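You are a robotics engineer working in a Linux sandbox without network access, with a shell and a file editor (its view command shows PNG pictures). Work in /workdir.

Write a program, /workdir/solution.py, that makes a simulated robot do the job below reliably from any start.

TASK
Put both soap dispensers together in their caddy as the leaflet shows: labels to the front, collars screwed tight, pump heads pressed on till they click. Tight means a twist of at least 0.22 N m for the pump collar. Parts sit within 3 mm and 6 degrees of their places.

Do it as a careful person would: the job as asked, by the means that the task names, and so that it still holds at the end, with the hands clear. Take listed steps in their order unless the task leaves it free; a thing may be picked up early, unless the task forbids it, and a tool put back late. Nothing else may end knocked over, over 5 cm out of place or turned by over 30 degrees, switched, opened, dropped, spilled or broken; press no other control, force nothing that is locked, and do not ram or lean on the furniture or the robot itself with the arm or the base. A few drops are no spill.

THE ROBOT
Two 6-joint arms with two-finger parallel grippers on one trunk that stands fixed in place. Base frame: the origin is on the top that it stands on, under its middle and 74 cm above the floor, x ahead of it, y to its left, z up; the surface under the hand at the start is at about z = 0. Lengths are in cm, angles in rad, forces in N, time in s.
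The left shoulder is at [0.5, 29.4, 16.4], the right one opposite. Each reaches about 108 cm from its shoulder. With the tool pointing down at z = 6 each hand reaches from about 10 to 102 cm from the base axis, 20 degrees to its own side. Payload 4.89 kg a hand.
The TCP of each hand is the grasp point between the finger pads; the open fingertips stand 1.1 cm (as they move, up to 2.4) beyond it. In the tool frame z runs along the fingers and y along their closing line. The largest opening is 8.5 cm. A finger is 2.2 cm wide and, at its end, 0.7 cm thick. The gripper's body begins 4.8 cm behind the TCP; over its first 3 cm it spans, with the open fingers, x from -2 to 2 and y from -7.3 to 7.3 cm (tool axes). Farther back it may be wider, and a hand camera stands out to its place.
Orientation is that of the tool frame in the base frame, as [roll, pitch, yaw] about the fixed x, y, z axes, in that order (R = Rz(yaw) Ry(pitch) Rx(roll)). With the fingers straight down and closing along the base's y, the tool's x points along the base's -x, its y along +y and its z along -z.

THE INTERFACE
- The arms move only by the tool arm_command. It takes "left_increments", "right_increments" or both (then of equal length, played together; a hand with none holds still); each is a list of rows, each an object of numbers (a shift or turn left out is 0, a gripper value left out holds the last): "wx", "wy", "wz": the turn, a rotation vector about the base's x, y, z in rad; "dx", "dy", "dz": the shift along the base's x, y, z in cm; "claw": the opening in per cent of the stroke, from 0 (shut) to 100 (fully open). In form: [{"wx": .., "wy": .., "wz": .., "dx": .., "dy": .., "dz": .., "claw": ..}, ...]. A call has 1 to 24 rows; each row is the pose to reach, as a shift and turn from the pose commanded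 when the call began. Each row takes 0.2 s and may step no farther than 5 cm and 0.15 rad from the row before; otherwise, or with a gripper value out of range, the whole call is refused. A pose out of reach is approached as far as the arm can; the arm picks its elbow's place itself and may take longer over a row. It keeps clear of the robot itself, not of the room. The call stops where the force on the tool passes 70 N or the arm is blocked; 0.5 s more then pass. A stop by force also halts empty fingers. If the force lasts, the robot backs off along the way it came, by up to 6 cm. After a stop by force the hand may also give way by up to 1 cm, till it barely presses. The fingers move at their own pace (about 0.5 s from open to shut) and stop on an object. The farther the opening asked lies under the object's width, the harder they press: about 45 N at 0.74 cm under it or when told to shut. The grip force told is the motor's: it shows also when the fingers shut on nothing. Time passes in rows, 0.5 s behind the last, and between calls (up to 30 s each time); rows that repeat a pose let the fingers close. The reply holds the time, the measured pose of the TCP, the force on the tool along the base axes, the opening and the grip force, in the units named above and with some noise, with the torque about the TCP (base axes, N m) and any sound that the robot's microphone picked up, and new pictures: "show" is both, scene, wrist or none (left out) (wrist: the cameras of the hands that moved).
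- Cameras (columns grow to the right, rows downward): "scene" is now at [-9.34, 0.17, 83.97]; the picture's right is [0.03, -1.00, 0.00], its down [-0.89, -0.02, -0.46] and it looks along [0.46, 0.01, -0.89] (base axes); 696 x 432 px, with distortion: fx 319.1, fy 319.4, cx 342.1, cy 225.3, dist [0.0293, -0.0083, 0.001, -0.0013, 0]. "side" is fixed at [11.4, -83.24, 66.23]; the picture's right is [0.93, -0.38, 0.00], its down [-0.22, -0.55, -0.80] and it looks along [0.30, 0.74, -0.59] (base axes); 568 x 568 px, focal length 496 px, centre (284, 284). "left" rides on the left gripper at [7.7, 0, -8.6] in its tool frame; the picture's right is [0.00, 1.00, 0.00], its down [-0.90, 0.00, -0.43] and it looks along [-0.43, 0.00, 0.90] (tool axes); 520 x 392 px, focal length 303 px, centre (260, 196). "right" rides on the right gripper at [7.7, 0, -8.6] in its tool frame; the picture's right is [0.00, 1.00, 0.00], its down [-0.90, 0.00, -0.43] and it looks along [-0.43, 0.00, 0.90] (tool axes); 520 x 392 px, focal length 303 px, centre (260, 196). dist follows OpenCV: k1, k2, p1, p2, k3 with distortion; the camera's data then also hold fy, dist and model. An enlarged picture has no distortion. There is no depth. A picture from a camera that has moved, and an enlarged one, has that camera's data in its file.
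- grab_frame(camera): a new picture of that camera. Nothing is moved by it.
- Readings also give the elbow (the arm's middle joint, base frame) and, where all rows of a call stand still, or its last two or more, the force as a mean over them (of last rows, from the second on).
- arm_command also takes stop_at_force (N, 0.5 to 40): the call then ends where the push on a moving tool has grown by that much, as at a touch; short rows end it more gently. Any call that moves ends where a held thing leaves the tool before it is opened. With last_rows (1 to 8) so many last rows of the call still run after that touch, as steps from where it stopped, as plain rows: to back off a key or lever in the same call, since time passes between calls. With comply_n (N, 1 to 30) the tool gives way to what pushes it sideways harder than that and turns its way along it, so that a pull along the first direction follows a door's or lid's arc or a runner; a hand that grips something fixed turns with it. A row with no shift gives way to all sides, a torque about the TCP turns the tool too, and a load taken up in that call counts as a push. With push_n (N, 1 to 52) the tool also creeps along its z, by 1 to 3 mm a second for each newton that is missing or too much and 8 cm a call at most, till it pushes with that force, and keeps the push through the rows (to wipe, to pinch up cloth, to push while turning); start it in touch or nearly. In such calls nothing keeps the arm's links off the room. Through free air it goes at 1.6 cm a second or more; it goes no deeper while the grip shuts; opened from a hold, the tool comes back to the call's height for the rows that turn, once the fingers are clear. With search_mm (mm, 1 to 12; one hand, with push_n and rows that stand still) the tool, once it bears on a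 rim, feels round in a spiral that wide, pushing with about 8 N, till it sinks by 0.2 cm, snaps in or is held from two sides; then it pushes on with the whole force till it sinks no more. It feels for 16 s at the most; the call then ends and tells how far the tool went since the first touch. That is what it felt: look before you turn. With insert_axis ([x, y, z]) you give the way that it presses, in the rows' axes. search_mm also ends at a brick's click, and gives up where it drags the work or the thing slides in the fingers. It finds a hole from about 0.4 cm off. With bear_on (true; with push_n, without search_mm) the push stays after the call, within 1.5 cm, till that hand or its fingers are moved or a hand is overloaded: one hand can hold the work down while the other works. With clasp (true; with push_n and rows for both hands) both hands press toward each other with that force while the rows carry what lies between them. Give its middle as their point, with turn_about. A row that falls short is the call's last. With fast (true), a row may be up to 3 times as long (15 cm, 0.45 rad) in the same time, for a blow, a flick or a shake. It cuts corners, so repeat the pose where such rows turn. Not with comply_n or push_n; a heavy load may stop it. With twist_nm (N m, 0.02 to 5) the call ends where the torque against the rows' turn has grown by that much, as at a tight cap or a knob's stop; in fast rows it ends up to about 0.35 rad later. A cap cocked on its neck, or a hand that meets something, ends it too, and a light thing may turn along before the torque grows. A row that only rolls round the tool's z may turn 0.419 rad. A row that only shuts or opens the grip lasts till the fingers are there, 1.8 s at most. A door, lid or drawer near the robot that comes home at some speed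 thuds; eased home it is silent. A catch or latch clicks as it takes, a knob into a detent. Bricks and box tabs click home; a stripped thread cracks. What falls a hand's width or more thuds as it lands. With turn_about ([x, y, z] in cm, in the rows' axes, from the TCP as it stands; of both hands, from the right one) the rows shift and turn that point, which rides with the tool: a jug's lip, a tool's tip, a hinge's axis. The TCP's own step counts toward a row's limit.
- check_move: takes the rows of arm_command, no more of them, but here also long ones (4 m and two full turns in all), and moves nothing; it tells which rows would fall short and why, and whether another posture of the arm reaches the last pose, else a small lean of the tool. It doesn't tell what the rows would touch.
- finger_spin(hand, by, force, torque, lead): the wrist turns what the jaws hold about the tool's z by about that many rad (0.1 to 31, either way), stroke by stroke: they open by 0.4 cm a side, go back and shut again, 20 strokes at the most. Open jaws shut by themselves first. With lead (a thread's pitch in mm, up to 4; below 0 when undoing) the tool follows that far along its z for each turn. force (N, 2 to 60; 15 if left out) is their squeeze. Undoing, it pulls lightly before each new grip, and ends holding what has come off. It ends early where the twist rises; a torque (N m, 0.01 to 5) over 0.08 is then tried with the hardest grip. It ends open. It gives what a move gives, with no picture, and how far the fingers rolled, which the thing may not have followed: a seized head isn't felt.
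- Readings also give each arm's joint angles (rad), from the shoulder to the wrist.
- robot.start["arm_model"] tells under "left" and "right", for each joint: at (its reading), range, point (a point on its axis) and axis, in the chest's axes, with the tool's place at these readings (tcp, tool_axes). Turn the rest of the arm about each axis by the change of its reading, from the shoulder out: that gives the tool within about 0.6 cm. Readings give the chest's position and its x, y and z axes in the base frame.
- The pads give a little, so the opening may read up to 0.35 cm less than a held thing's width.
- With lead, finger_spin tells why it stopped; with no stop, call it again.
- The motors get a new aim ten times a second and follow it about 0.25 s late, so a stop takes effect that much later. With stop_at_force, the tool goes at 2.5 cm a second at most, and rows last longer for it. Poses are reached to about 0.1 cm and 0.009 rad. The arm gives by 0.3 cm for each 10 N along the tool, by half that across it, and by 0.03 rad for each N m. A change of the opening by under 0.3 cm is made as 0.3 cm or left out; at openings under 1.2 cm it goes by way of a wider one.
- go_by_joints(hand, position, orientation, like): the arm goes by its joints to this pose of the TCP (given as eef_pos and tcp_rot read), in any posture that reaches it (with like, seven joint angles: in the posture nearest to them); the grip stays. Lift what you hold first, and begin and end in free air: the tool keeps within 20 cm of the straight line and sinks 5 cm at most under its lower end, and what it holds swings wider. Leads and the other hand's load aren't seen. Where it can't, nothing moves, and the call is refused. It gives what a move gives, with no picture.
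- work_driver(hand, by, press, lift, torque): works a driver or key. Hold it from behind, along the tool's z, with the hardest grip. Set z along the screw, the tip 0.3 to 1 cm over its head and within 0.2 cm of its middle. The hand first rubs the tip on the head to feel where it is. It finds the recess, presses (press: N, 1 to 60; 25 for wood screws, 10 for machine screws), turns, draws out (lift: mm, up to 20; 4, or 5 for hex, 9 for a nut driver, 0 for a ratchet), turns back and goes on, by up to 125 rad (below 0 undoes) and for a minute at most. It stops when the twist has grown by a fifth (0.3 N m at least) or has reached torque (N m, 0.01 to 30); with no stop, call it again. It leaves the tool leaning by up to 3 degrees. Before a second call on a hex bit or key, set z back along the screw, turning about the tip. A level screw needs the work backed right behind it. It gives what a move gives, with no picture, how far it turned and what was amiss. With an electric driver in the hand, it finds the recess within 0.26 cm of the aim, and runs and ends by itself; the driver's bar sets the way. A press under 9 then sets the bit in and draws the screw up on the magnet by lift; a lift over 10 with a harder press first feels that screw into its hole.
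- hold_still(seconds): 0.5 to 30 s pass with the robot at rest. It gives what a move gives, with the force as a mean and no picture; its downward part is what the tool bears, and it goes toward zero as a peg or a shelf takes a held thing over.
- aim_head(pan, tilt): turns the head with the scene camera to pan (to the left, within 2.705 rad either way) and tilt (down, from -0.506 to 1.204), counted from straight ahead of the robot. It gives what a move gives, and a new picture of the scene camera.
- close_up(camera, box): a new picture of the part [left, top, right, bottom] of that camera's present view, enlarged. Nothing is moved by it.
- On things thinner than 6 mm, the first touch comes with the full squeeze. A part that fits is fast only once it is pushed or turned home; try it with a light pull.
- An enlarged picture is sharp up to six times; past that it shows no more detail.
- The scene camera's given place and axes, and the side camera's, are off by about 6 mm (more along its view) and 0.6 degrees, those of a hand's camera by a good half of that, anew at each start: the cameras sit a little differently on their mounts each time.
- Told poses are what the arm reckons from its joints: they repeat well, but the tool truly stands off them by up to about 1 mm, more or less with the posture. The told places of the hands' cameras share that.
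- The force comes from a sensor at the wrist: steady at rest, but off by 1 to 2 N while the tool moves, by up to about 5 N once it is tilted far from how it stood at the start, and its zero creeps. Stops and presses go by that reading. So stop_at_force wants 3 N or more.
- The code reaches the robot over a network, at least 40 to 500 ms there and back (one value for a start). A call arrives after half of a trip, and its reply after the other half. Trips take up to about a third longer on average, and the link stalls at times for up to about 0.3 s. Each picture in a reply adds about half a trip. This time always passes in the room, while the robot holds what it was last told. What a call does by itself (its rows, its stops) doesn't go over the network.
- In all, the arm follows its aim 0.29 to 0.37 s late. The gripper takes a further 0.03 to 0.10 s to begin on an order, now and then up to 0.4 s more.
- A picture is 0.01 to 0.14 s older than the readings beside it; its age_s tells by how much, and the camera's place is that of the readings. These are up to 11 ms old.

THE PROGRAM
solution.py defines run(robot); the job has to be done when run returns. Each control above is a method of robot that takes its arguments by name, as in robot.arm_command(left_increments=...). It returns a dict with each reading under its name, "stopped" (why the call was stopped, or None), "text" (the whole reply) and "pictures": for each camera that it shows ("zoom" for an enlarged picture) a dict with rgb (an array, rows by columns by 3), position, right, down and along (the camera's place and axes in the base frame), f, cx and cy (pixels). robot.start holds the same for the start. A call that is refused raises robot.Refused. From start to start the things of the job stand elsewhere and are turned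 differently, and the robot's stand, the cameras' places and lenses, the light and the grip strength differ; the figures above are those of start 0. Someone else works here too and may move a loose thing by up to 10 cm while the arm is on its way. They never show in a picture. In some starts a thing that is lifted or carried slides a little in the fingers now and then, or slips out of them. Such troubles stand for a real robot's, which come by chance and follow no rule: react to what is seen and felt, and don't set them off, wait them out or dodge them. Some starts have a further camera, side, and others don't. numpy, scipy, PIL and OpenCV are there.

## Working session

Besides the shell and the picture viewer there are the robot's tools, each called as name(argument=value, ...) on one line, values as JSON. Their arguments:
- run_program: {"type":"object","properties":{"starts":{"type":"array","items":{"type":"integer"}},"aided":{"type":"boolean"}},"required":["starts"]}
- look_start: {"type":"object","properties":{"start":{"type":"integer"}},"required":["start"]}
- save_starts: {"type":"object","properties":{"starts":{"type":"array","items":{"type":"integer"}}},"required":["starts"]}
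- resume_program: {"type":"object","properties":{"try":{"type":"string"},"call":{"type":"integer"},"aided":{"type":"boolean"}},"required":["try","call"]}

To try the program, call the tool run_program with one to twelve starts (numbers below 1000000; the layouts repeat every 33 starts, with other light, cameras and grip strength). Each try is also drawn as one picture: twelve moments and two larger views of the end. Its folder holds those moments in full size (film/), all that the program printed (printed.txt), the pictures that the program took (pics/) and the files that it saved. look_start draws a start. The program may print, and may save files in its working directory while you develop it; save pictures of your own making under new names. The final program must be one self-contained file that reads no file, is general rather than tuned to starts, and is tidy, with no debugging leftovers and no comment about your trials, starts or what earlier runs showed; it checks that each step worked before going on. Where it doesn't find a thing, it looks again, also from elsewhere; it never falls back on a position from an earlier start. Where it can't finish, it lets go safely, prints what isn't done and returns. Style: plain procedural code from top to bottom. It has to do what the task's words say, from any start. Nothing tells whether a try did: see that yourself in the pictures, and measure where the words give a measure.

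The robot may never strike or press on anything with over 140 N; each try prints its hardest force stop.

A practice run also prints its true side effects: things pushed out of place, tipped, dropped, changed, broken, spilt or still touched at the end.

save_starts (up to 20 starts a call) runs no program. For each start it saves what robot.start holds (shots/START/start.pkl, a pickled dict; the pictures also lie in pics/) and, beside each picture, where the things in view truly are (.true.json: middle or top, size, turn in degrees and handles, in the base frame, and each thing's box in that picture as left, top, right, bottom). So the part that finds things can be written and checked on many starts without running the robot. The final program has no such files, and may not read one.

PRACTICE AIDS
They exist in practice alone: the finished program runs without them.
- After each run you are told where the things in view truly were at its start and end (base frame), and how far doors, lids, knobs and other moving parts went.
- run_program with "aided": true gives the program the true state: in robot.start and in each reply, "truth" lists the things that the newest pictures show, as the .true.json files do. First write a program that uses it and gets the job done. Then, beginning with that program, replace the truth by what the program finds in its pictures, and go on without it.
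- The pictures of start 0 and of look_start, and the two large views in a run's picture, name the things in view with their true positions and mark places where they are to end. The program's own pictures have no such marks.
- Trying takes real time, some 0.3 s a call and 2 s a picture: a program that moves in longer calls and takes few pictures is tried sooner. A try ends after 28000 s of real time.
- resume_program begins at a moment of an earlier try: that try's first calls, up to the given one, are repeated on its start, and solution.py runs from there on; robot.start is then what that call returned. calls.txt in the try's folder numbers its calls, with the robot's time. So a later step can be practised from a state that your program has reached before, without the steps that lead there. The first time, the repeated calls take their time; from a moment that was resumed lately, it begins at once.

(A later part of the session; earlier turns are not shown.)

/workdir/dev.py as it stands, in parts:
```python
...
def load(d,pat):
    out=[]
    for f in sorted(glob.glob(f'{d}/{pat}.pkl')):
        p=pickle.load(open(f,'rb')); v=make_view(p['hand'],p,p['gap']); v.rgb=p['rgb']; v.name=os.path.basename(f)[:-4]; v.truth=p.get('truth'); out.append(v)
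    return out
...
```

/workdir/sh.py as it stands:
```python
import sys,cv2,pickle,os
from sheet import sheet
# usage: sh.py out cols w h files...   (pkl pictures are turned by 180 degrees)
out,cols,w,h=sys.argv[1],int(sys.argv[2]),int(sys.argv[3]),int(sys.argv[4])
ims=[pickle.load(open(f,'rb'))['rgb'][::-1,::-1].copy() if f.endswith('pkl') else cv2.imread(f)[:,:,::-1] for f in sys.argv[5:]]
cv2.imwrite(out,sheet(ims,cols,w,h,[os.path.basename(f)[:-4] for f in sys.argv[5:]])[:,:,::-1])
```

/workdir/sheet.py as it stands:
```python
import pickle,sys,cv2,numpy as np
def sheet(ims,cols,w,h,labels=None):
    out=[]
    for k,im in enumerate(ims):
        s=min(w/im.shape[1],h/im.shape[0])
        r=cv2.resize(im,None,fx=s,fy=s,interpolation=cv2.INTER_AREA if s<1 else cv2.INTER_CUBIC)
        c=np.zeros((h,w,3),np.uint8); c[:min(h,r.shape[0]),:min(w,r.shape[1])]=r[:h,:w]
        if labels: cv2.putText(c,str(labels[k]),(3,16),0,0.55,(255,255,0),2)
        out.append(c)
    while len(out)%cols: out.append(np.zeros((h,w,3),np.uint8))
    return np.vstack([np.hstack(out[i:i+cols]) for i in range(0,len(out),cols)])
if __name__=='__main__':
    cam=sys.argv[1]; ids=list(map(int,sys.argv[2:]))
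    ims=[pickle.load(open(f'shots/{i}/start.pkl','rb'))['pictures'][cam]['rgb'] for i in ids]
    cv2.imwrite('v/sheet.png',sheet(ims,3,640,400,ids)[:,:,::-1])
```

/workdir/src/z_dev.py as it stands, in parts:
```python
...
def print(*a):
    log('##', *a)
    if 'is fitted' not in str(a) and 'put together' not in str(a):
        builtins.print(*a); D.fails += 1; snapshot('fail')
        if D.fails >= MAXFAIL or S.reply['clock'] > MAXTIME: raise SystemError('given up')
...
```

```bash
cd /workdir && cat src/h_steps.py; cat src/z_dev.py; cat sb.sh ev.sh mk.sh
```

```text
# ---------------------------------------------------------------- putting the dispensers together

def seating(height, entry, rest, slack, guide, plain_tries):
    """height: of the part's foot over the bench when it is home. entry: how much higher it may first touch.
    rest: how much higher it is when the hand has lowered it. slack: within so much of that, it is surely on its seat.
    guide: the part by which the hand aims. plain_tries: how often it aims anew before it feels round for the way in."""
    return SimpleNamespace(height=height, entry=entry, rest=rest, slack=slack, guide=guide, plain_tries=plain_tries)


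SEATS = {'bottle': seating(CADDY_FLOOR, 2.8, 0, 1.5, None, 1),
         'seal': seating(11.5, 0.6, 0.25, 0.22, 'bottle', 1),
         'insert': seating(2.3, 10.0, 0, 1.5, 'seal', 3),
         'collar': seating(10.8, 4.9, 0.9, 0.4, 'insert', 0),
         'sleeve': seating(12.8, 2.9, 0, 0.9, 'insert', 0),
         'head': seating(14.55, 1.15, 0.65, 0.9, 'insert', 1)}
TIGHT = 0.22
POCKET_PLAY = 2.6                       # tightening turns a bottle clockwise in its pocket by up to so many degrees
FAINT = 0.15


def seat_of(step, pocket):
    """The pose of that step's part when it is home."""
    seat = of_kind('caddy')[0].pose @ frame((0, POCKETS[pocket], SEATS[step].height))
    if SEATS[step].guide:
        seat[:2, 3] = S.stacks[pocket][SEATS[step].guide].pose[:2, 3]
    return seat @ turned(Z, -POCKET_PLAY / 2 if step == 'head' else 0)


def showing(part, pose):
    """What there is to see of the part when it sits at that pose on a bottle."""
    return make_thing('stem' if part.kind == 'insert' else part.kind, pose)


def seek_caddy(hand):
    """Looks for the caddy from high above the place where it last stood."""
    place = middle_of(of_kind('caddy')[0])
    poses = [camera_at(hand, place + (0, y, 44), place, X) for y in (-9, 9)]
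    if not place_fixture('caddy', [look(hand) for pose in poses if travel(hand, pose)]):
        raise Setback('the caddy was not found')


def sight_caddy(hand):
    """The caddy as the hand's camera shows it near its place."""
    caddy = of_kind('caddy')[0]
    seen_in = sights_of(caddy, [look(hand, middle_of(caddy), 22)])
    found = make_thing('caddy', caddy.pose)
    fit(found, seen_in, LEVEL, 0.15)
    refit(found, seen_in, (1.5, 1.5, 0), LEVEL)
    return found


def sight_seat(hand, step, pocket):
    """Measures where the caddy and the part that takes the next one stand. False if the caddy doesn't show where it was."""
    found, stack = sight_caddy(hand), S.stacks[pocket]
    if found.score < 0.2:
        return False
    move_caddy(found.pose)
    if SEATS[step].guide:
        guide = stack[SEATS[step].guide]
        seen_in = sights_of(guide, [look(hand, apply(guide.pose, (guide.shape.height - 1) * Z), 9)])
        found, give = showing(guide, guide.pose), (0.3, 0.3, 0.01, 0.0005, 0.0005, 0.005)
        fit(found, seen_in, give, 0.1)
        if refit(found, seen_in, (0.5, 0.5, 0), give) > FAINT:
            guide.pose[:2, 3] = found.pose[:2, 3] + found.pose[:2, 2] * guide.shape.height
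        elif found.score < FAINT / 2 or guide is list(stack.values())[-1]:
            if guide is list(stack.values())[-1]:
                stack.popitem()
            raise Setback(f'the {guide.kind} no longer shows on its seat')
    return True


def excess(part, step):
    """How much higher the part is than the hand should be able to lower it."""
    return part.pose[2, 3] - SEATS[step].height - SEATS[step].rest


def put_on(step, pocket):
    """Lowers the held part onto its seat: a collar onto the thread, a head till it clicks.
    A hand that leans too far to see the seat has the other hand look for it."""
    part, hand, seat = S.held, S.held.hand, SEATS[step]
    spins = ALL_ROUND if HOLDS[part.kind].round else [0]
    is_blind = angle_between(part.grip[:3, 2], -Z) > 35
    if is_blind:
        seek_caddy(other_hand(hand))
    for attempt in range(3):
        goals = np.array([seat_of(step, pocket) @ turned(Z, spin) @ inverse(part.grip) for spin in spins])
        costs = effort(hand, goals, WIDEST, all_but(part, of_kind('caddy')[0], *S.stacks[pocket].values()))
        hovers = [frame((seat.entry + 7) * Z + 2 * side * goal[:3, 1]) @ goal for goal in goals for side in (1, -1)]
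        _, index = reach_one([hand], hovers, penalties=np.repeat(costs, 2), beyond=np.repeat(frame(seat.rest * Z) @ goals, 2, 0))
        check_grip()
        if not is_blind and not sight_seat(hand, step, pocket):
            seek_caddy(other_hand(hand))
            continue
        goal = seat_of(step, pocket) @ turned(Z, spins[index // 2]) @ inverse(part.grip)
        aside = np.cross(goal[:3, 1], Z) * (0, -0.6, 0.6)[attempt] * (step == 'insert')
        above, bottom = frame((seat.entry + 0.7) * Z + aside) @ goal, frame((seat.rest - 0.2) * Z) @ goal
        glide(hand, frame(2 * Z) @ above)
        glide(hand, above)
        if feel(hand, above, bottom, 5, 0.3 if step == 'insert' else 0.15) and not is_blind and sight_caddy(hand).score < 0.06:
            glide(hand, above)
            continue
        if excess(part, step) > 0.25:
            check_grip()
        if excess(part, step) > 0.25 and attempt >= seat.plain_tries:
            play(hand, [tool_pose(hand)] * 2, push_n=9, search_mm=3, insert_axis=[0, 0, -1])
        elif 0.25 < excess(part, step) < seat.slack and step != 'head':
            feel(hand, tool_pose(hand), bottom, 5, 0.15)
        if excess(part, step) < seat.slack and (step != 'head' or press_home(seat_of(step, pocket))):
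            return
        rise(hand, seat.entry + 2 - seat.rest - excess(part, step))
    raise Setback(f'the {part.kind} does not go onto its seat')


def tighten(hand, collar, seat):
    """Screws the collar down, then proves the twist with the hardest grip."""
    hold = HOLDS['collar']

    def square(foot, spin=0):
        place = np.r_[collar.pose[:2, 3], foot + hold.at[2, 3] - hold.bite + fingertip(hold.width)]
        return frame(place) @ turned(Z, yaw_of(tool_pose(hand)) + 180 + spin) @ DOWNWARD

    S.held = None
    if not is_near(tool_pose(hand), square(collar.pose[2, 3]), 0.2, 0.025):
        set_gap(hand, hold.width + 1.2)
        glide(hand, square(collar.pose[2, 3]))
    for _ in range(3):
        note(S.robot.finger_spin(hand=hand, by=25, force=20, torque=TIGHT + 0.04, lead=3))
        set_gap(hand, hold.width + 1.2)
        regrips = np.array([square(seat[2, 3] + 0.2, spin) for spin in (0, -30, 30)])
        glide(hand, regrips[np.abs(postures(hand, regrips)[0][:, 5]).argmin()])
        set_gap(hand, 0)
        gripped = tool_pose(hand)
        if gap_of(hand) < hold.width - 0.4:
            break
        play(hand, [gripped @ turned(Z, 0.7 * k) for k in range(1, 21)], twist_nm=TIGHT + 0.05)
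        if 'torque' in (S.reply['stopped'] or ''):
            return
    raise Setback('the collar does not come tight')


def press_home(seat):
    """Pushes the held head onto the stem till it clicks, and sets its nozzle to the front. False if it doesn't go on."""
    head, hand = S.held, S.held.hand
    home = frame((seat[2, 3] - head.pose[2, 3]) * Z) @ tool_pose(hand)
    for force in (22, 32):
        if not head.clicked:
            feel(hand, tool_pose(hand), frame(-GIVE * (force + 3) * Z) @ home, force, 0.08)
            play(hand, [frame(GIVE * S.reply[hand + '_contact_force'][2] * Z) @ tool_pose(hand)])
    check_grip()
    facing = nudged(head.pose, 0, Z * turn_of(seat @ inverse(head.pose)), head.pose[:3, 3])
    if angle_between(head.pose[:3, 0], facing[:3, 0]) > 2:
        glide(hand, facing @ inverse(head.grip))
    return head.clicked or head.pose[2, 3] < seat[2, 3] + 0.2


def is_home(part, step, pocket):
    """Looks at the part that was just let go, from further sides if need be, and tells whether it sits where and as it should."""
    hand, seat, views = S.busy, seat_of(step, pocket), []
    aim, size = (apply(seat, 12 * Z), 9) if step == 'insert' else (apply(seat, part.shape.middle), 2 * part.shape.radius + 3)
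    for bearings in ((0, 15, -15) if step == 'bottle' else (), (35, 55, 15), (-35, -55, -15)):
        if bearings:
            fronts = [seat @ turned(Z, bearing) @ frame((8, 0, 22 - seat[2, 3])) @ turned(Z, 180) @ DOWNWARD for bearing in bearings]
            reach_one([hand], fronts, penalties=np.arange(3))
        views.append(look(hand, aim, size))
        found, seen_in, higher = showing(part, seat), sights_of(part, views[-2:]), 0.7 * (len(views) > 2)
        fit(found, seen_in, (0.3, 0.3, 0.02, 0.002, 0.002, 0.1), 0.15)
        refit(found, seen_in, (0.7, 0.7, higher), (0.2, 0.2, 0.01 + higher / 7, *[0.002 if step == 'insert' else 0.03] * 2, 0.1))
        part.pose, part.score = found.pose, found.score
        if step == 'bottle':
            face_label(part, views)
        askew = np.degrees(np.linalg.norm(turn_of(part.pose @ inverse(seat)))) if step in ('bottle', 'head') else tilt_of(part.pose)
        if part.score > FAINT and gap_between(part.pose, seat) < 0.5 and askew < (4 if step == 'head' else 7):
            return True
    if part.score < 2 * FAINT:
        part.pose = seat
    return False


def fetch(kind, step, pocket):
    """Gets the step's part into a hand, upright. True if the hand has taken it on the stem, where it was left before."""
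    for _ in range(4):
        if S.held:
            set_down()
        part = next_part(kind, seat_of(step, pocket))
        grasp(part, seat_of(step, pocket))
        if SEATS[step].guide == 'insert' and np.hypot(*(part.pose - seat_of(step, pocket))[:2, 3]) < 0.5 and excess(part, step) < 0.5:
            return True
        lift(part)
        if part.direct:
            return False
    raise Setback(f'the {kind} could not be stood upright')


def open_jobs():
    """The steps still to do, in the leaflet's order. The bottle in hand goes first; one that gives trouble waits for the other."""
    pockets = sorted(S.stacks, key=lambda pocket: -1 if S.held and S.held.kind == pocket else S.attempts['bottle', pocket] // 3)
    return [(step, pocket) for step in SEATS for pocket in pockets if step not in S.stacks[pocket]]


def install():
    """Fetches the part for the next step, fits it and checks it.
    A part still in hand gets one more try with that grip; an insert, which would roll away, is not put down at all."""
    step, pocket = open_jobs()[0]
    kind = pocket if step == 'bottle' else step
    S.attempts[step, pocket] += 1
    if S.held and S.held.kind == kind and S.held.direct:
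        S.held.direct = kind == 'insert'
        put_on(step, pocket)
    elif not fetch(kind, step, pocket) or (step == 'head' and not press_home(seat_of(step, pocket))):
        put_on(step, pocket)
    part, hand, seat = S.held, S.held.hand, seat_of(step, pocket)
    if step == 'collar':
        tighten(hand, part, seat)
    let_go(hand)
    rise(hand, 6)
    if not is_home(part, step, pocket):
        raise Setback(f'the {kind} does not sit as it should')
    part.pose = frame(np.r_[(part.pose - seat)[:2, 3], 0]) @ seat
    S.stacks[pocket][step] = part
    print(f'{S.reply["clock"]:.0f} s: the {step} is fitted ({pocket})')


def back_off():
    """After a setback: the hand lets go unless it carries a part, and draws back if it is down among the things."""
    hand = S.busy
    if not S.held and S.reply[hand + '_grip_force'] > 3:
        let_go(hand)
    if room_among(all_but(S.held), tool_pose(hand)[None, :3, 3], 0, 5.0)[0] < 4 or tool_pose(hand)[2, 3] < 8:
        play(hand, straight(tool_pose(hand), tool_pose(hand) @ frame(-6 * Z), 2.5))


def persist(action, *arguments):
    """Tries the action till it works, a few times at most."""
    for attempt in range(8):
        try:
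            if attempt:
                back_off()
            action(*arguments)
            return True
        except (Setback, S.robot.Refused) as setback:
            print(f'{S.reply["clock"]:.0f} s: {setback}')
    return False


def begin(robot):
    S.robot, S.reply, S.held, S.busy = robot, robot.start, None, 'left'
    S.arms = {hand: make_arm(hand) for hand in HANDS}
    S.mount = {hand: inverse(tool_pose(hand)) @ camera_pose(robot.start['pictures'][hand]) for hand in HANDS}
    S.correction, S.calibrated = {hand: np.eye(4) for hand in HANDS}, set()
    S.things = [make_thing('arm base', frame((*arm.points[0, :2], 0))) for arm in S.arms.values()]
    S.things += [make_thing('mast', np.eye(4)), make_thing('walls', frame(NEAREST_BOARD))]
    S.stacks, S.attempts = {pocket: {} for pocket in POCKETS}, collections.Counter()
    S.spares, S.refuted, S.views, S.searches, S.outdated, S.fruitless = [], [], [], 0, True, False


def run(robot):
    begin(robot)
    if persist(survey):
        for bottle in sorted(of_kind(*POCKETS), key=lambda bottle: gap_between(bottle.pose, of_kind('caddy')[0].pose)):
            S.stacks[bottle.kind] = S.stacks.pop(bottle.kind)
        while open_jobs() and sum(S.attempts.values()) < 60 and persist(install):
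            pass
    if open_jobs():
        persist(back_off)
    if S.held:
        persist(set_down)
    for hand in (S.busy, other_hand(S.busy)):
        persist(park, hand, parkings(hand))
    undone = ', '.join(f'{step} ({pocket})' for step, pocket in open_jobs())
    print(f'Not done: {undone}' if undone else 'Both dispensers are put together.')


# ================================================================ development only
import sys, os, time, pickle, traceback, builtins, re
np.set_printoptions(precision=2, suppress=True, linewidth=200)
D = SimpleNamespace(n=0, truth={}, shots=0, log=open('log.txt', 'w', buffering=1), t0=time.process_time(), w0=time.time(), fails=0)
RESUME = None
CHECKS_COUNT = True
UNTIL = None
SCENE = None
MAXFAIL, MAXTIME = 4, 1500
NAMES = {'soap caddy': 'caddy', 'hand soap bottle': 'amber bottle', 'dish soap bottle': 'green bottle', 'neck seal': 'seal', 'pump insert': 'insert',
         'pump collar': 'collar', 'stem sleeve': 'sleeve', 'pump head': 'head', 'linen basket': 'basket', 'leaflet': 'leaflet',
         'bottle board': 'bottle board', 'pump board': 'pump board'}
def log(*a): builtins.print(*a, file=D.log)
def print(*a):
    log('##', *a)
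    if 'is fitted' not in str(a) and 'put together' not in str(a):
        builtins.print(*a); D.fails += 1; snapshot('fail')
        if D.fails >= MAXFAIL or S.reply['clock'] > MAXTIME: raise SystemError('given up')
def chain():
    f, out = sys._getframe(2), []
    while f and f.f_code.co_name not in ('persist', '_run'):
        if not f.f_code.co_name.startswith(('<', '_')) and f.f_code.co_name not in ('play', 'follow'): out.append(f.f_code.co_name)
        f = f.f_back
    return '<'.join(out[:4])
class Proxy:
    def __init__(self, robot): self.r, self.start, self.Refused = robot, robot.start, robot.Refused
    def __getattr__(self, name):
        def _call(**k):
            D.n += 1
            try: r = getattr(self.r, name)(**k)
            except self.r.Refused as e:
                log(D.n, 'REFUSED', name, chain(), e); raise
            hand = k.get('hand') or k.get('camera') or ('left' if 'left_increments' in k else 'right')
            opts = {a: b for a, b in k.items() if 'increments' not in a and a not in ('hand', 'camera', 'box')}
            if r.get('truth') and r.get('pictures'): D.truth = r['truth']
            if name == 'check_move':
                D.n -= not CHECKS_COUNT
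                if 'every row' not in r['text']: log(D.n, hand[0].upper(), 'CHECK', chain(), len(k[hand + '_increments']), r['text'][:130])
            elif hand + '_eef_pos' in r:
                T = frame(r[hand + '_eef_pos'], Rotation.from_euler('xyz', r[hand + '_tcp_rot']).as_rotvec())
                extra = [l for l in r['text'].split('\n') if not re.match(r'(clock|left_|right_|chest|head pan|stopped|left joints allow|right joints allow|hardest press|stops so far|$)', l)]
                log(f"{D.n} {r['clock']:.0f}s {hand[0].upper()} {chain()} n{len(k.get(hand + '_increments', []))} {opts or ''} p{T[:3, 3]} tilt{angle_between(T[:3, 2], -Z):.0f} "
                    f"yaw{(yaw_of(T)) % 360 - 180:.0f} gap{r[hand + '_finger_gap']:.2f} g{r[hand + '_grip_force']:.0f} F{np.array(r[hand + '_contact_force']).round(1)}",
                    ('STOP ' + r['stopped'].replace('the force on the tool changed by as much as was asked', 'touch').split('; the commanded')[0]) if r.get('stopped') else '', ' | '.join(extra)[:400])
            else: log(D.n, hand[0].upper(), name, chain())
            return r
        return _call
def true_of(thing):
    c = [t for t in (D.truth.values() if isinstance(D.truth, dict) else D.truth) if NAMES.get(t['name']) == thing.kind]
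    if not c: return ''
    t = min(c, key=lambda t: np.linalg.norm(middle_of(thing) - t['centre']))
    m = apply(thing.pose, (0, 0, thing.shape.middle[2])) if thing.kind == 'head' and 0 else middle_of(thing)
    return f" err{m - t['centre']} truetilt{t.get('tilt') or 0} dyaw{(yaw_of(thing.pose) - t['yaw'] + 90 + 180) % 360 - 180:.0f}"
def told(thing): return f"{thing.kind} {thing.score:.2f} at{thing.pose[:3, 3]} tilt{tilt_of(thing.pose):.1f} yaw{yaw_of(thing.pose):.0f}" + true_of(thing)
def shot(view, things, name):
    im = (255 * (view.rgb / 255.) ** 0.7).astype('u1').copy()
    for t in things:
        e = outline(t.shape, t.pose, eye_pose(view)[:3, 3], planes_in([view.fingers, *all_but(t)]), 200, True)
        for u, v in project(view, apply(t.pose, e.point)):
            if 0 <= u < im.shape[1] - 1 and 0 <= v < im.shape[0] - 1: im[int(round(v)), int(round(u))] = (0, 255, 0)
    os.makedirs('d', exist_ok=True)
    cv2.imwrite(f'd/{D.n:04d}_{name}.jpg', im[::-1, ::-1, ::-1], [cv2.IMWRITE_JPEG_QUALITY, 88])
def after(name):
    def _deco(post):
        old = globals()[name]
        def _new(*a, **k):
            try:
                out = old(*a, **k)
            except Setback:
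                post(None, *a, **k); raise
            post(out, *a, **k)
            return out
        _new.__name__ = name
        globals()[name] = _new
    return _deco
_make_view = make_view
def make_view(hand, picture, gap):
    v = _make_view(hand, picture, gap); v.rgb = picture['rgb']; D.view = v
    os.makedirs('k', exist_ok=True)
    keep = {k: picture[k] for k in ('position', 'right', 'down', 'along', 'f', 'cx', 'cy')}
    pickle.dump(dict(keep, jpg=cv2.imencode('.png', picture['rgb'])[1], hand=hand, gap=gap, truth=D.truth, why=chain(), mount=S.mount, correction=dict(S.correction),
                     things=[(t.kind, t.pose.copy(), t.score, is_fitted(t), t is S.held) for t in S.things]), open(f'k/{D.n:04d}.pkl', 'wb'))
    return v
@after('survey')
def _(out):
    for t in S.things + S.spares:
        if t.shape.point.size: log('   ', 'spare' if any(t is s for s in S.spares) else '', told(t))
    log('    cpu', round(time.process_time() - D.t0), 'corr', {h: np.r_[c[:3, 3], np.degrees(turn_of(c))] for h, c in S.correction.items()})
    for i, v in enumerate(S.views): shot(v, [t for t in S.things if t.shape.point.size], f'survey{i}')
@after('recognise')
def _(out, part, views): log('    recognise', told(part)); shot(views[-1], [part], 'rec_' + part.kind[:5])
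@after('face_label')
def _(out, bottle, views): log('    label', out, label_signs(bottle, views), told(bottle))
@after('check_grip')
def _(out):
    p = S.held
    if p: log('    grip', p.grip[:3, 3], 'axis', p.grip[:3, 2], told(p)); shot(D.view, [p], 'grip_' + p.kind[:5])
@after('sight_seat')
def _(out, hand, step, pocket):
    g = [of_kind('caddy')[0]] + ([S.stacks[pocket][SEATS[step].guide]] if SEATS[step].guide in S.stacks[pocket] else [])
    log('    seat', out, D.scores[-2:], *map(told, g)); shot(D.view, g, 'seat_' + step)
D.scores = []
@after('sight_caddy')
def _(out, hand):
    if out: log('    caddy', (out.pose - of_kind('caddy')[0].pose)[:2, 3], told(out))
@after('refit')
def _(out, *a, **k): D.scores.append(round(float(out), 2))
@after('is_home')
def _(out, part, step, pocket): log('    home', out, (part.pose - seat_of(step, pocket))[:3, 3], told(part)); shot(D.view, [part], 'home_' + step)
@after('fit_mount')
def _(out, hand, *a): log('    mount', hand, np.round(out, 2))
@after('hover_over')
def _(out, part, seat, choices, loyalty):
    if out: log('    plan', len(choices), f'{out.hand} cost{out.cost:.1f} gap{out.gap:.1f} direct{out.direct} near{out.at_hand} p{out.tool[:3, 3]} z{out.tool[:3, 2]} y{out.tool[:3, 1]}')
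def snapshot(folder):
    os.makedirs(folder, exist_ok=True)
    pickle.dump({k: v for k, v in vars(S).items() if k not in ('robot', 'views', 'reply')} | {'start': dict(S.robot.start), 'last': dict(S.reply)}, open(f'{folder}/{D.n:04d}.pkl', 'wb'))
_persist = persist
def persist(action, *a):
    if RESUME and action is survey and not D.__dict__.get('skipped'):
        D.skipped = True; return True
    D.begun, D.fails = True, 0
    if action is install and open_jobs()[0][0] == UNTIL: raise SystemError('enough')
    log('=====', action.__name__, open_jobs()[:1], 'call', D.n, 'cpu', round(time.process_time() - D.t0), 'real', round(time.time() - D.w0))
    snapshot('st')
    return _persist(action, *a)
_run, _begin = run, begin
def begin(robot):
    if not RESUME: return _begin(robot)
    saved = pickle.load(open(RESUME, 'rb')); now = robot.start if 'left_eef_pos' in robot.start else saved['last']; saved.pop('last', 0); robot.start = saved.pop('start')
    vars(S).update(saved); S.robot, S.reply, S.views = robot, now, []
    D.n = int(os.path.basename(RESUME)[:4])
    for t in S.things + S.spares: t.shape = SHAPES[t.kind]
def run(robot):
    try: (globals()[SCENE] if SCENE else _run)(Proxy(robot))
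    except SystemError: log('GIVEN UP')
    except Exception: log(traceback.format_exc()); builtins.print(traceback.format_exc()[-200:])
    log('cpu', round(time.process_time() - D.t0))

def truth_list(): return list(D.truth.values() if isinstance(D.truth, dict) else D.truth)
def drop(robot):
    global seat_of, MAXFAIL
    begin(robot); MAXFAIL = 99
    seat_of = lambda step, pocket: of_kind('caddy')[0].pose @ frame((0, POCKETS[pocket], SEATS[step].height))
    rng = np.random.default_rng(int(abs(robot.start['pictures']['left']['rgb'].astype(int).sum()) % 99991))
    if not persist(survey): return
    S.stacks['amber bottle'] = {'x%d' % i: b for i, b in enumerate(of_kind(*POCKETS))}
    kinds = ['head', 'head', 'sleeve', 'collar', 'seal', 'insert']
    for kind in kinds:
        try:
            part = next_part(kind, np.eye(4)); grasp(part, seat_of(kind, 'amber bottle')); h = rng.uniform(1.5, 9) + (11 if kind == 'insert' else 0)
            rise(part.hand, h); hand = part.hand
            S.held, S.things = None, all_but(part)
            way = np.r_[rng.normal(size=2), 0.6]; way[0] = -abs(way[0])
            here = tool_pose(hand)
            note(S.robot.arm_command(**{hand + '_increments': [dict(zip(('dx', 'dy', 'dz'), (unit(way) * 1.5 * k).tolist()), **({'claw': (part.gap + 1) / .085} if k > 1 else {})) for k in range(1, 6)]}))
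            log('DROPPED', kind, 'from', round(h, 1), here[:3, 3]); rise(hand, 4)
        except Setback as e: log('DROP FAILED', kind, e); S.held = None; back_off()
    S.outdated = True
    def one(kind):
        fetch(kind, kind, 'amber bottle'); part = S.held; rise(part.hand, 3); check_grip(); log('GOT', told(part))
        set_down(); S.stacks['amber bottle'][str(D.n)] = part
    persist(survey)
    for t in truth_list(): log('TRUTH', t['name'], np.round(t['centre'], 1), t.get('tilt'))
    for kind in ('sleeve', 'collar', 'seal', 'head', 'insert'):
        odd = [t for t in loose(kind) if tilt_of(t.pose) > 8 and not (kind == 'sleeve' and tilt_of(t.pose) > 170)]
        for part in loose(kind):
            if not any(part is o for o in odd) and part.score > 0.25: S.stacks['amber bottle'][str(id(part))] = part
        for _ in range(len(loose(kind))):
            t0 = S.reply['clock']; log('=====', 'RECOVER', kind, [round(tilt_of(t.pose)) for t in loose(kind)])
            tilts = [round(tilt_of(t.pose)) for t in loose(kind)]
            for attempt in range(3):
                try:
                    if attempt: back_off()
                    one(kind); builtins.print('OK', kind, tilts, round(S.reply['clock'] - t0)); break
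                except (Setback, S.robot.Refused) as e: log('##', e); snapshot('fail'); builtins.print(' ', e)
            else:
                builtins.print('FAILED', kind, tilts); break
            if S.reply['clock'] > 1100: return
#!/bin/bash
# sb.sh run-dir [lines before] [lines after]: the setbacks of a run with their context
grep -v "grab_frame\|close_up\|overview\|^     [a-z]" $1/log.txt | grep -B${2:-6} -A${3:-0} -P '^## (?!.*(is fitted|put together))' | sed 's/<fetch<install//; s/<install//; s/<grasp<fetch//' | cut -c1-${W:-200}
#!/bin/bash
# ev.sh runs/X [regex of kinds]: compact events
k=${2:-.}
grep -v "^[0-9]* [0-9]*s \|close_up\|grab_frame\|cpu \|mount" $1/log.txt | grep "^##\|=====\|DROP\|$k" | cut -c1-${3:-170}
grep "STOP\|CHECK\|REFUSED" $1/log.txt | grep -v "touch" | cut -c1-220 | head -${4:-5}
#!/bin/bash
# [UNTIL=step] mk.sh [final | resume-pickle]
cd /workdir
if [ "$1" = final ]; then cat src/[a-y]_*.py > solution.py
else cat src/[a-z]_*.py > solution.py; [ -n "$1" ] && sed -i "s#^RESUME = None#RESUME = '/workdir/$1'#" solution.py
  [ -n "$SCENE" ] && sed -i "s#^SCENE = None#SCENE = '$SCENE'#" solution.py
  [ -n "$UNTIL" ] && sed -i "s#^UNTIL = None#UNTIL = '$UNTIL'#" solution.py; fi
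python -m py_compile solution.py && wc -l solution.py
```

```bash
cd /workdir && grep -v "grab_frame\|close_up" runs/035_start381/log.txt | awk '/===== install \[\(.seal., .green/ || /===== install \[\(.seal., .amber/ {c++} c>=2' | cut -c1-170 | head -90; grep "seal" runs/035_start381/log.txt | head -8 | cut -c1-170
```

```text
===== install [('seal', 'green bottle')] call 135 cpu 73 real 516
137 211s L travel<reach_one<inspect<grasp n12  p[24.18  5.68 12.19] tilt14 yaw91 gap8.52 g0 F[-0.2 -1.3  0. ]  
140 216s L travel<reach_one<inspect<grasp n20  p[20.16  9.76 12.25] tilt14 yaw-1 gap8.52 g0 F[ 0.4 -0.4  0. ]  
    recognise seal 0.05 at[21.52  6.81  0.8 ] tilt180.0 yaw178 err[-10.88   2.71 -11.5 ] truetilt0 dyaw120
## 216 s: the seal is not where it was seen
143 222s L park<travel<overview<survey n17  p[39.97 45.97 41.96] tilt0 yaw-0 gap8.52 g0 F[-0.1 -0.7  0.2]  
145 225s R travel<overview<survey<next_part n11  p[32.97 -9.98 35.25] tilt22 yaw-1 gap8.52 g0 F[ 0.6  1.1 -0.3]  
148 227s R travel<overview<survey<next_part n6  p[ 42.25 -24.99  34.97] tilt26 yaw-1 gap8.52 g0 F[ 0.   1.6 -0.4]  
151 229s R travel<overview<survey<next_part n6  p[ 42.95 -41.99  35.14] tilt22 yaw-1 gap8.52 g0 F[ 0.2  1.4 -0.1]  
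154 232s R park<travel<overview<survey n5  p[ 40.05 -45.97  42.07] tilt0 yaw-0 gap8.52 g0 F[ 0.3 -0.2  0.3]  
156 234s L travel<overview<survey<next_part n8  p[45.84 28.74 35.22] tilt43 yaw16 gap8.52 g0 F[-2.2 -0.6 -0.7]  
159 236s L travel<overview<survey<next_part n6  p[30.59 20.74 35.02] tilt32 yaw8 gap8.52 g0 F[-0.6 -1.2  0. ]  
162 238s L travel<overview<survey<next_part n5  p[38.6   6.43 35.  ] tilt25 yaw-1 gap8.52 g0 F[-0.2 -1.2 -0.8]  
165 242s L travel<overview<survey<next_part n12  p[43.03 48.62 35.12] tilt22 yaw-0 gap8.52 g0 F[ 0.  -1.3 -0.1]  
     pump board 0.59 at[ 36.08 -25.06  -0.  ] tilt0.0 yaw-180
     caddy 0.47 at[33.69 -0.41 -0.  ] tilt0.0 yaw-164 err[-0.01 -0.01 -0.  ] truetilt0 dyaw-0
     bottle board 0.55 at[35.01 24.03 -0.  ] tilt0.0 yaw-180 err[ 0.01  0.03 -0.2 ] truetilt0 dyaw0
     leaflet 0.41 at[59.03 -0.49  0.  ] tilt0.0 yaw-177
     basket 0.31 at[ 37.06 -55.49  -0.  ] tilt0.0 yaw-180 err[ 0.06  0.01 -0.05] truetilt0 dyaw0
     green bottle 0.49 at[34.83 -4.78  0.8 ] tilt0.0 yaw-164 err[-0.07  0.02 -0.05] truetilt0 dyaw-0
     amber bottle 0.44 at[32.5   4.05  0.8 ] tilt0.0 yaw-164 err[ 0.09  0.05 -0.05] truetilt0 dyaw-0
     seal 0.70 at[32.48  4.08 11.5 ] tilt0.0 yaw-164 err[ 0.08 -0.02 -0.  ] truetilt0 dyaw138
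     insert 0.42 at[ 43.58 -20.56   1.4 ] tilt0.0 yaw-176 err[ 0.08 -0.06  0.  ] truetilt0 dyaw4
     insert 0.34 at[ 43.56 -29.55   1.4 ] tilt0.0 yaw180 err[ 0.06 -0.05  0.  ] truetilt0 dyaw-0
     head 0.43 at[ 36.04 -20.45   1.  ] tilt0.0 yaw-179 err[0.01 0.04 0.  ] truetilt0 dyaw1
     head 0.38 at[ 36.04 -29.49   1.  ] tilt0.0 yaw180 err[ 0.02  0.01 -0.  ] truetilt0 dyaw-0
     collar 0.53 at[ 28.03 -33.     1.  ] tilt0.0 yaw3 err[ 0.03  0.   -0.  ] truetilt0 dyaw-177
     collar 0.52 at[ 28.02 -16.99   1.  ] tilt0.0 yaw3 err[0.02 0.01 0.  ] truetilt0 dyaw-177
     sleeve 0.41 at[21.46  6.91 -0.  ] tilt0.0 yaw-0 err[ 0.06  0.01 -0.  ] truetilt0 dyaw-10
     sleeve 0.31 at[ 34.95 -35.03   1.  ] tilt0.0 yaw-4 err[-0.05 -0.03  0.  ] truetilt0 dyaw-120
     seal 0.21 at[ 45.96 -26.22   1.7 ] tilt41.8 yaw-150 err[ 13.34 -30.46  -9.9 ] truetilt0 dyaw152
    spare sleeve 0.15 at[ 26.06 -13.57  -0.  ] tilt0.0 yaw0 err[  4.66 -20.47  -0.  ] truetilt0 dyaw-10
    spare seal 0.15 at[ 45.72 -29.94   1.84] tilt53.8 yaw121 err[ 13.22 -33.73  -9.82] truetilt0 dyaw63
    spare sleeve 0.14 at[ 28.4 -44.1   0. ] tilt0.0 yaw-0 err[-6.6 -9.1 -1. ] truetilt0 dyaw-116
    spare seal 0.11 at[21.36  6.98  0.8 ] tilt180.0 yaw-178 err[-11.04   2.88 -11.5 ] truetilt0 dyaw124
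    cpu 96 corr {'left': array([-0.16,  0.11, -0.34, -0.19,  0.24, -0.16]), 'right': array([ 0.08, -0.11,  0.17,  0.02, -0.04, -0.13])}
168 266s L park<travel<reach_one<inspect n5  p[40.02 46.01 41.92] tilt0 yaw0 gap8.52 g0 F[0.  0.1 0.3]  
170 269s R travel<reach_one<inspect<grasp n10  p[ 48.97 -33.91  11.02] tilt46 yaw17 gap8.52 g0 F[-1.2  2.2  0.3]  
173 274s R travel<reach_one<inspect<grasp n20  p[ 50.78 -29.64  15.84] tilt35 yaw-102 gap8.52 g0 F[-0.9  1.5  0.5]  
174 275s R travel<reach_one<inspect<grasp n1  p[ 50.64 -29.65  12.61] tilt35 yaw-101 gap8.52 g0 F[-0.5  1.8  0.3]  
    recognise seal 0.03 at[ 46.02 -26.28   1.71] tilt42.5 yaw-148 err[ 13.43 -30.57  -9.89] truetilt0 dyaw154
## 275 s: the seal is not where it was seen
177 278s R travel<reach_one<inspect<grasp n2  p[ 50.59 -32.91  12.74] tilt35 yaw-102 gap8.52 g0 F[-0.9  1.7  0.1]  
180 283s R travel<reach_one<inspect<grasp n20  p[ 49.   -37.23  15.09] tilt46 yaw17 gap8.52 g0 F[-0.9  2.1  0.6]  
181 284s R travel<reach_one<inspect<grasp n1  p[ 48.88 -37.11  11.07] tilt46 yaw17 gap8.52 g0 F[-1.2  2.   0.3]  
    recognise seal 0.01 at[ 45.87 -29.62   1.8 ] tilt49.2 yaw118 err[ 13.42 -33.42  -9.84] truetilt0 dyaw60
## 284 s: the seal is not where it was seen
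184 290s R travel<reach_one<inspect<grasp n18  p[24.59  1.99 11.17] tilt35 yaw12 gap8.52 g0 F[-0.9  2.   0.3]  
187 295s R park<travel<reach_one<inspect n19  p[ 40.07 -45.98  41.96] tilt0 yaw-0 gap8.52 g0 F[ 0.2  0.3 -0.2]  
189 299s L travel<reach_one<inspect<grasp n15  p[28.17 12.89  8.63] tilt55 yaw-30 gap8.52 g0 F[-0.6 -1.2 -0.8]  
    recognise seal 0.06 at[21.35  7.02  1.32] tilt153.9 yaw-174 err[-10.88   2.87 -10.94] truetilt0 dyaw128
## 299 s: the seal is not where it was seen
GIVEN UP
cpu 103
     seal 0.52 at[19.12 13.98 -0.  ] tilt0.0 yaw-0 err[ 0.02 -0.12 -0.  ] truetilt0 dyaw-73
    spare seal 0.15 at[21.41  6.94  0.8 ] tilt180.0 yaw-180 err[ 2.31 -7.16  0.  ] truetilt0 dyaw107
===== install [('seal', 'amber bottle')] call 115 cpu 70 real 478
    recognise seal 0.65 at[19.01 14.05  0.  ] tilt0.0 yaw3 err[-0.09 -0.05  0.  ] truetilt0 dyaw-70
    grip [-0.03 -0.    2.64] axis [-0. -0. -1.] seal 0.39 at[31.42  5.65 19.17] tilt0.4 yaw1 err[ 0.02 -0.05  0.07] truetilt0 dyaw-57
    home True [-0.02  0.04  0.01] seal 0.70 at[32.32  4.06 11.5 ] tilt0.0 yaw-163 err[-0.08 -0.04  0.  ] truetilt0 dyaw139
## 207 s: the seal is fitted (amber bottle)
===== install [('seal', 'green bottle')] call 135 cpu 73 real 516
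```

```bash
cd /workdir && python sh.py v/a.png 4 520 392 runs/035_start381/d/0166_survey*.jpg runs/035_start381/d/0141_rec_seal.jpg
```

```text
(no output)
```

View /workdir/v/a.png

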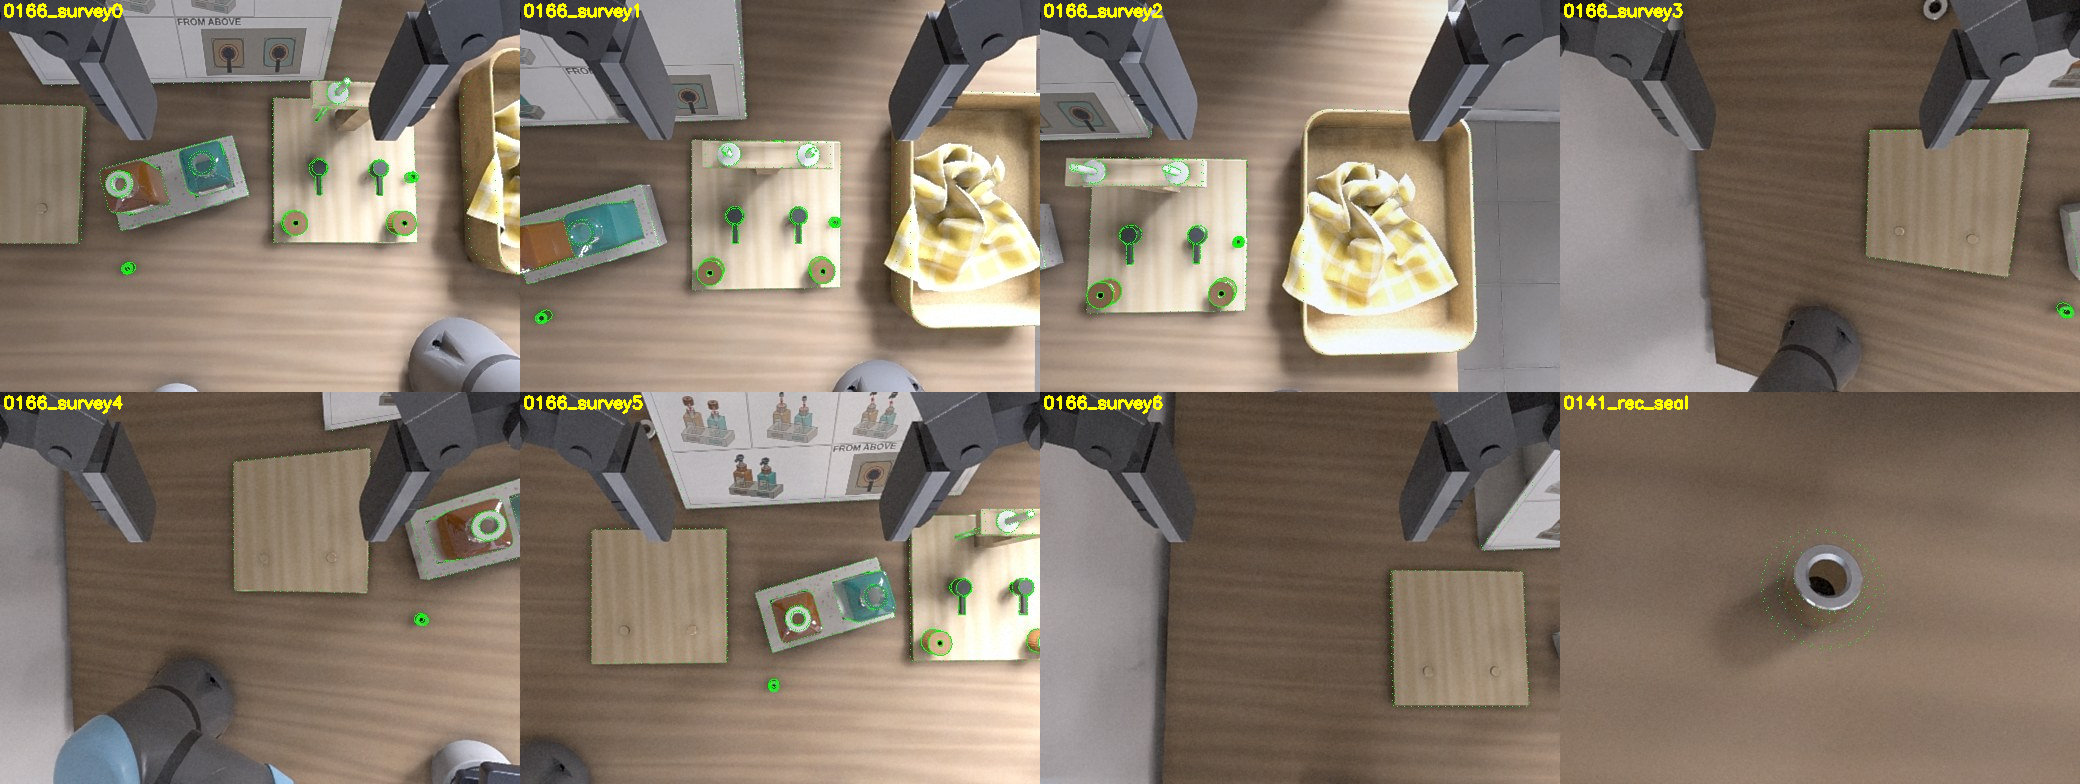

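```bash
cd /workdir && ls shots | wc -l && ls shots/18 shots/18/pics 2>/dev/null; python - <<'E'
import json,glob,collections,numpy as np
P=collections.defaultdict(dict)
for d in sorted(glob.glob('shots/*'),key=lambda s:int(s.split('/')[1])):
    s=int(d.split('/')[1])
    for f in glob.glob(d+'/pics/*.true.json')+glob.glob(d+'/*.true.json'):
        j=json.load(open(f))
        L=j if isinstance(j,list) else j.get('things',j)
        for t in (L.values() if isinstance(L,dict) else L):
            if isinstance(t,dict) and 'name' in t:
                c=t.get('centre') or t.get('top')
                P[s][(t['name'],tuple(np.round(c[:2],0)))]=c
for name in ('neck seal','stem sleeve','pump collar','pump head','pump insert','hand soap bottle','dish soap bottle','leaflet','soap caddy'):
    pts=sorted({(s%33,int(k[1][0]),int(k[1][1])) for s in P for k in P[s] if k[0]==name})
    a=np.array(pts)
    print(name,len(a),a[:,1:].min(0),a[:,1:].max(0))
    if name in('neck seal','stem sleeve'): print([p for p in pts if p[1]>48 or p[1]<20 or p[2]>50 or p[2]<-45])
E
```

```text
40
shots/18:
pics
start.pkl

shots/18/pics:
000_left.json
000_left.png
000_left.true.json
000_right.json
000_right.png
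000_right.true.json
000_scene.json
000_scene.png
000_scene.true.json
000_side.json
000_side.png
000_side.true.json
neck seal 66 [11  3] [60 62]
[(6, 18, 24), (6, 46, 52), (8, 17, 14), (9, 54, 26), (11, 38, 62), (12, 11, 25), (15, 50, 30), (16, 11, 23), (18, 19, 14), (18, 60, 26), (26, 16, 14), (26, 36, 56), (28, 13, 8), (29, 18, 23), (32, 43, 51)]
stem sleeve 66 [ 11 -40] [58 24]
[(0, 17, 5), (5, 19, 7), (8, 51, -14), (10, 16, -13), (11, 19, 17), (12, 16, -6), (16, 55, -23), (17, 58, -18), (19, 19, -13), (21, 16, 6), (23, 13, -1), (25, 53, -25), (27, 51, -7), (28, 11, -17), (29, 15, -3)]
pump collar 66 [ 19 -38] [30  4]
pump head 66 [ 28 -34] [37  1]
pump insert 66 [ 37 -34] [44  1]
hand soap bottle 33 [15  1] [41 58]
dish soap bottle 33 [18  5] [50 57]
leaflet 33 [52 -7] [61 21]
soap caddy 33 [28 -4] [37 20]
```

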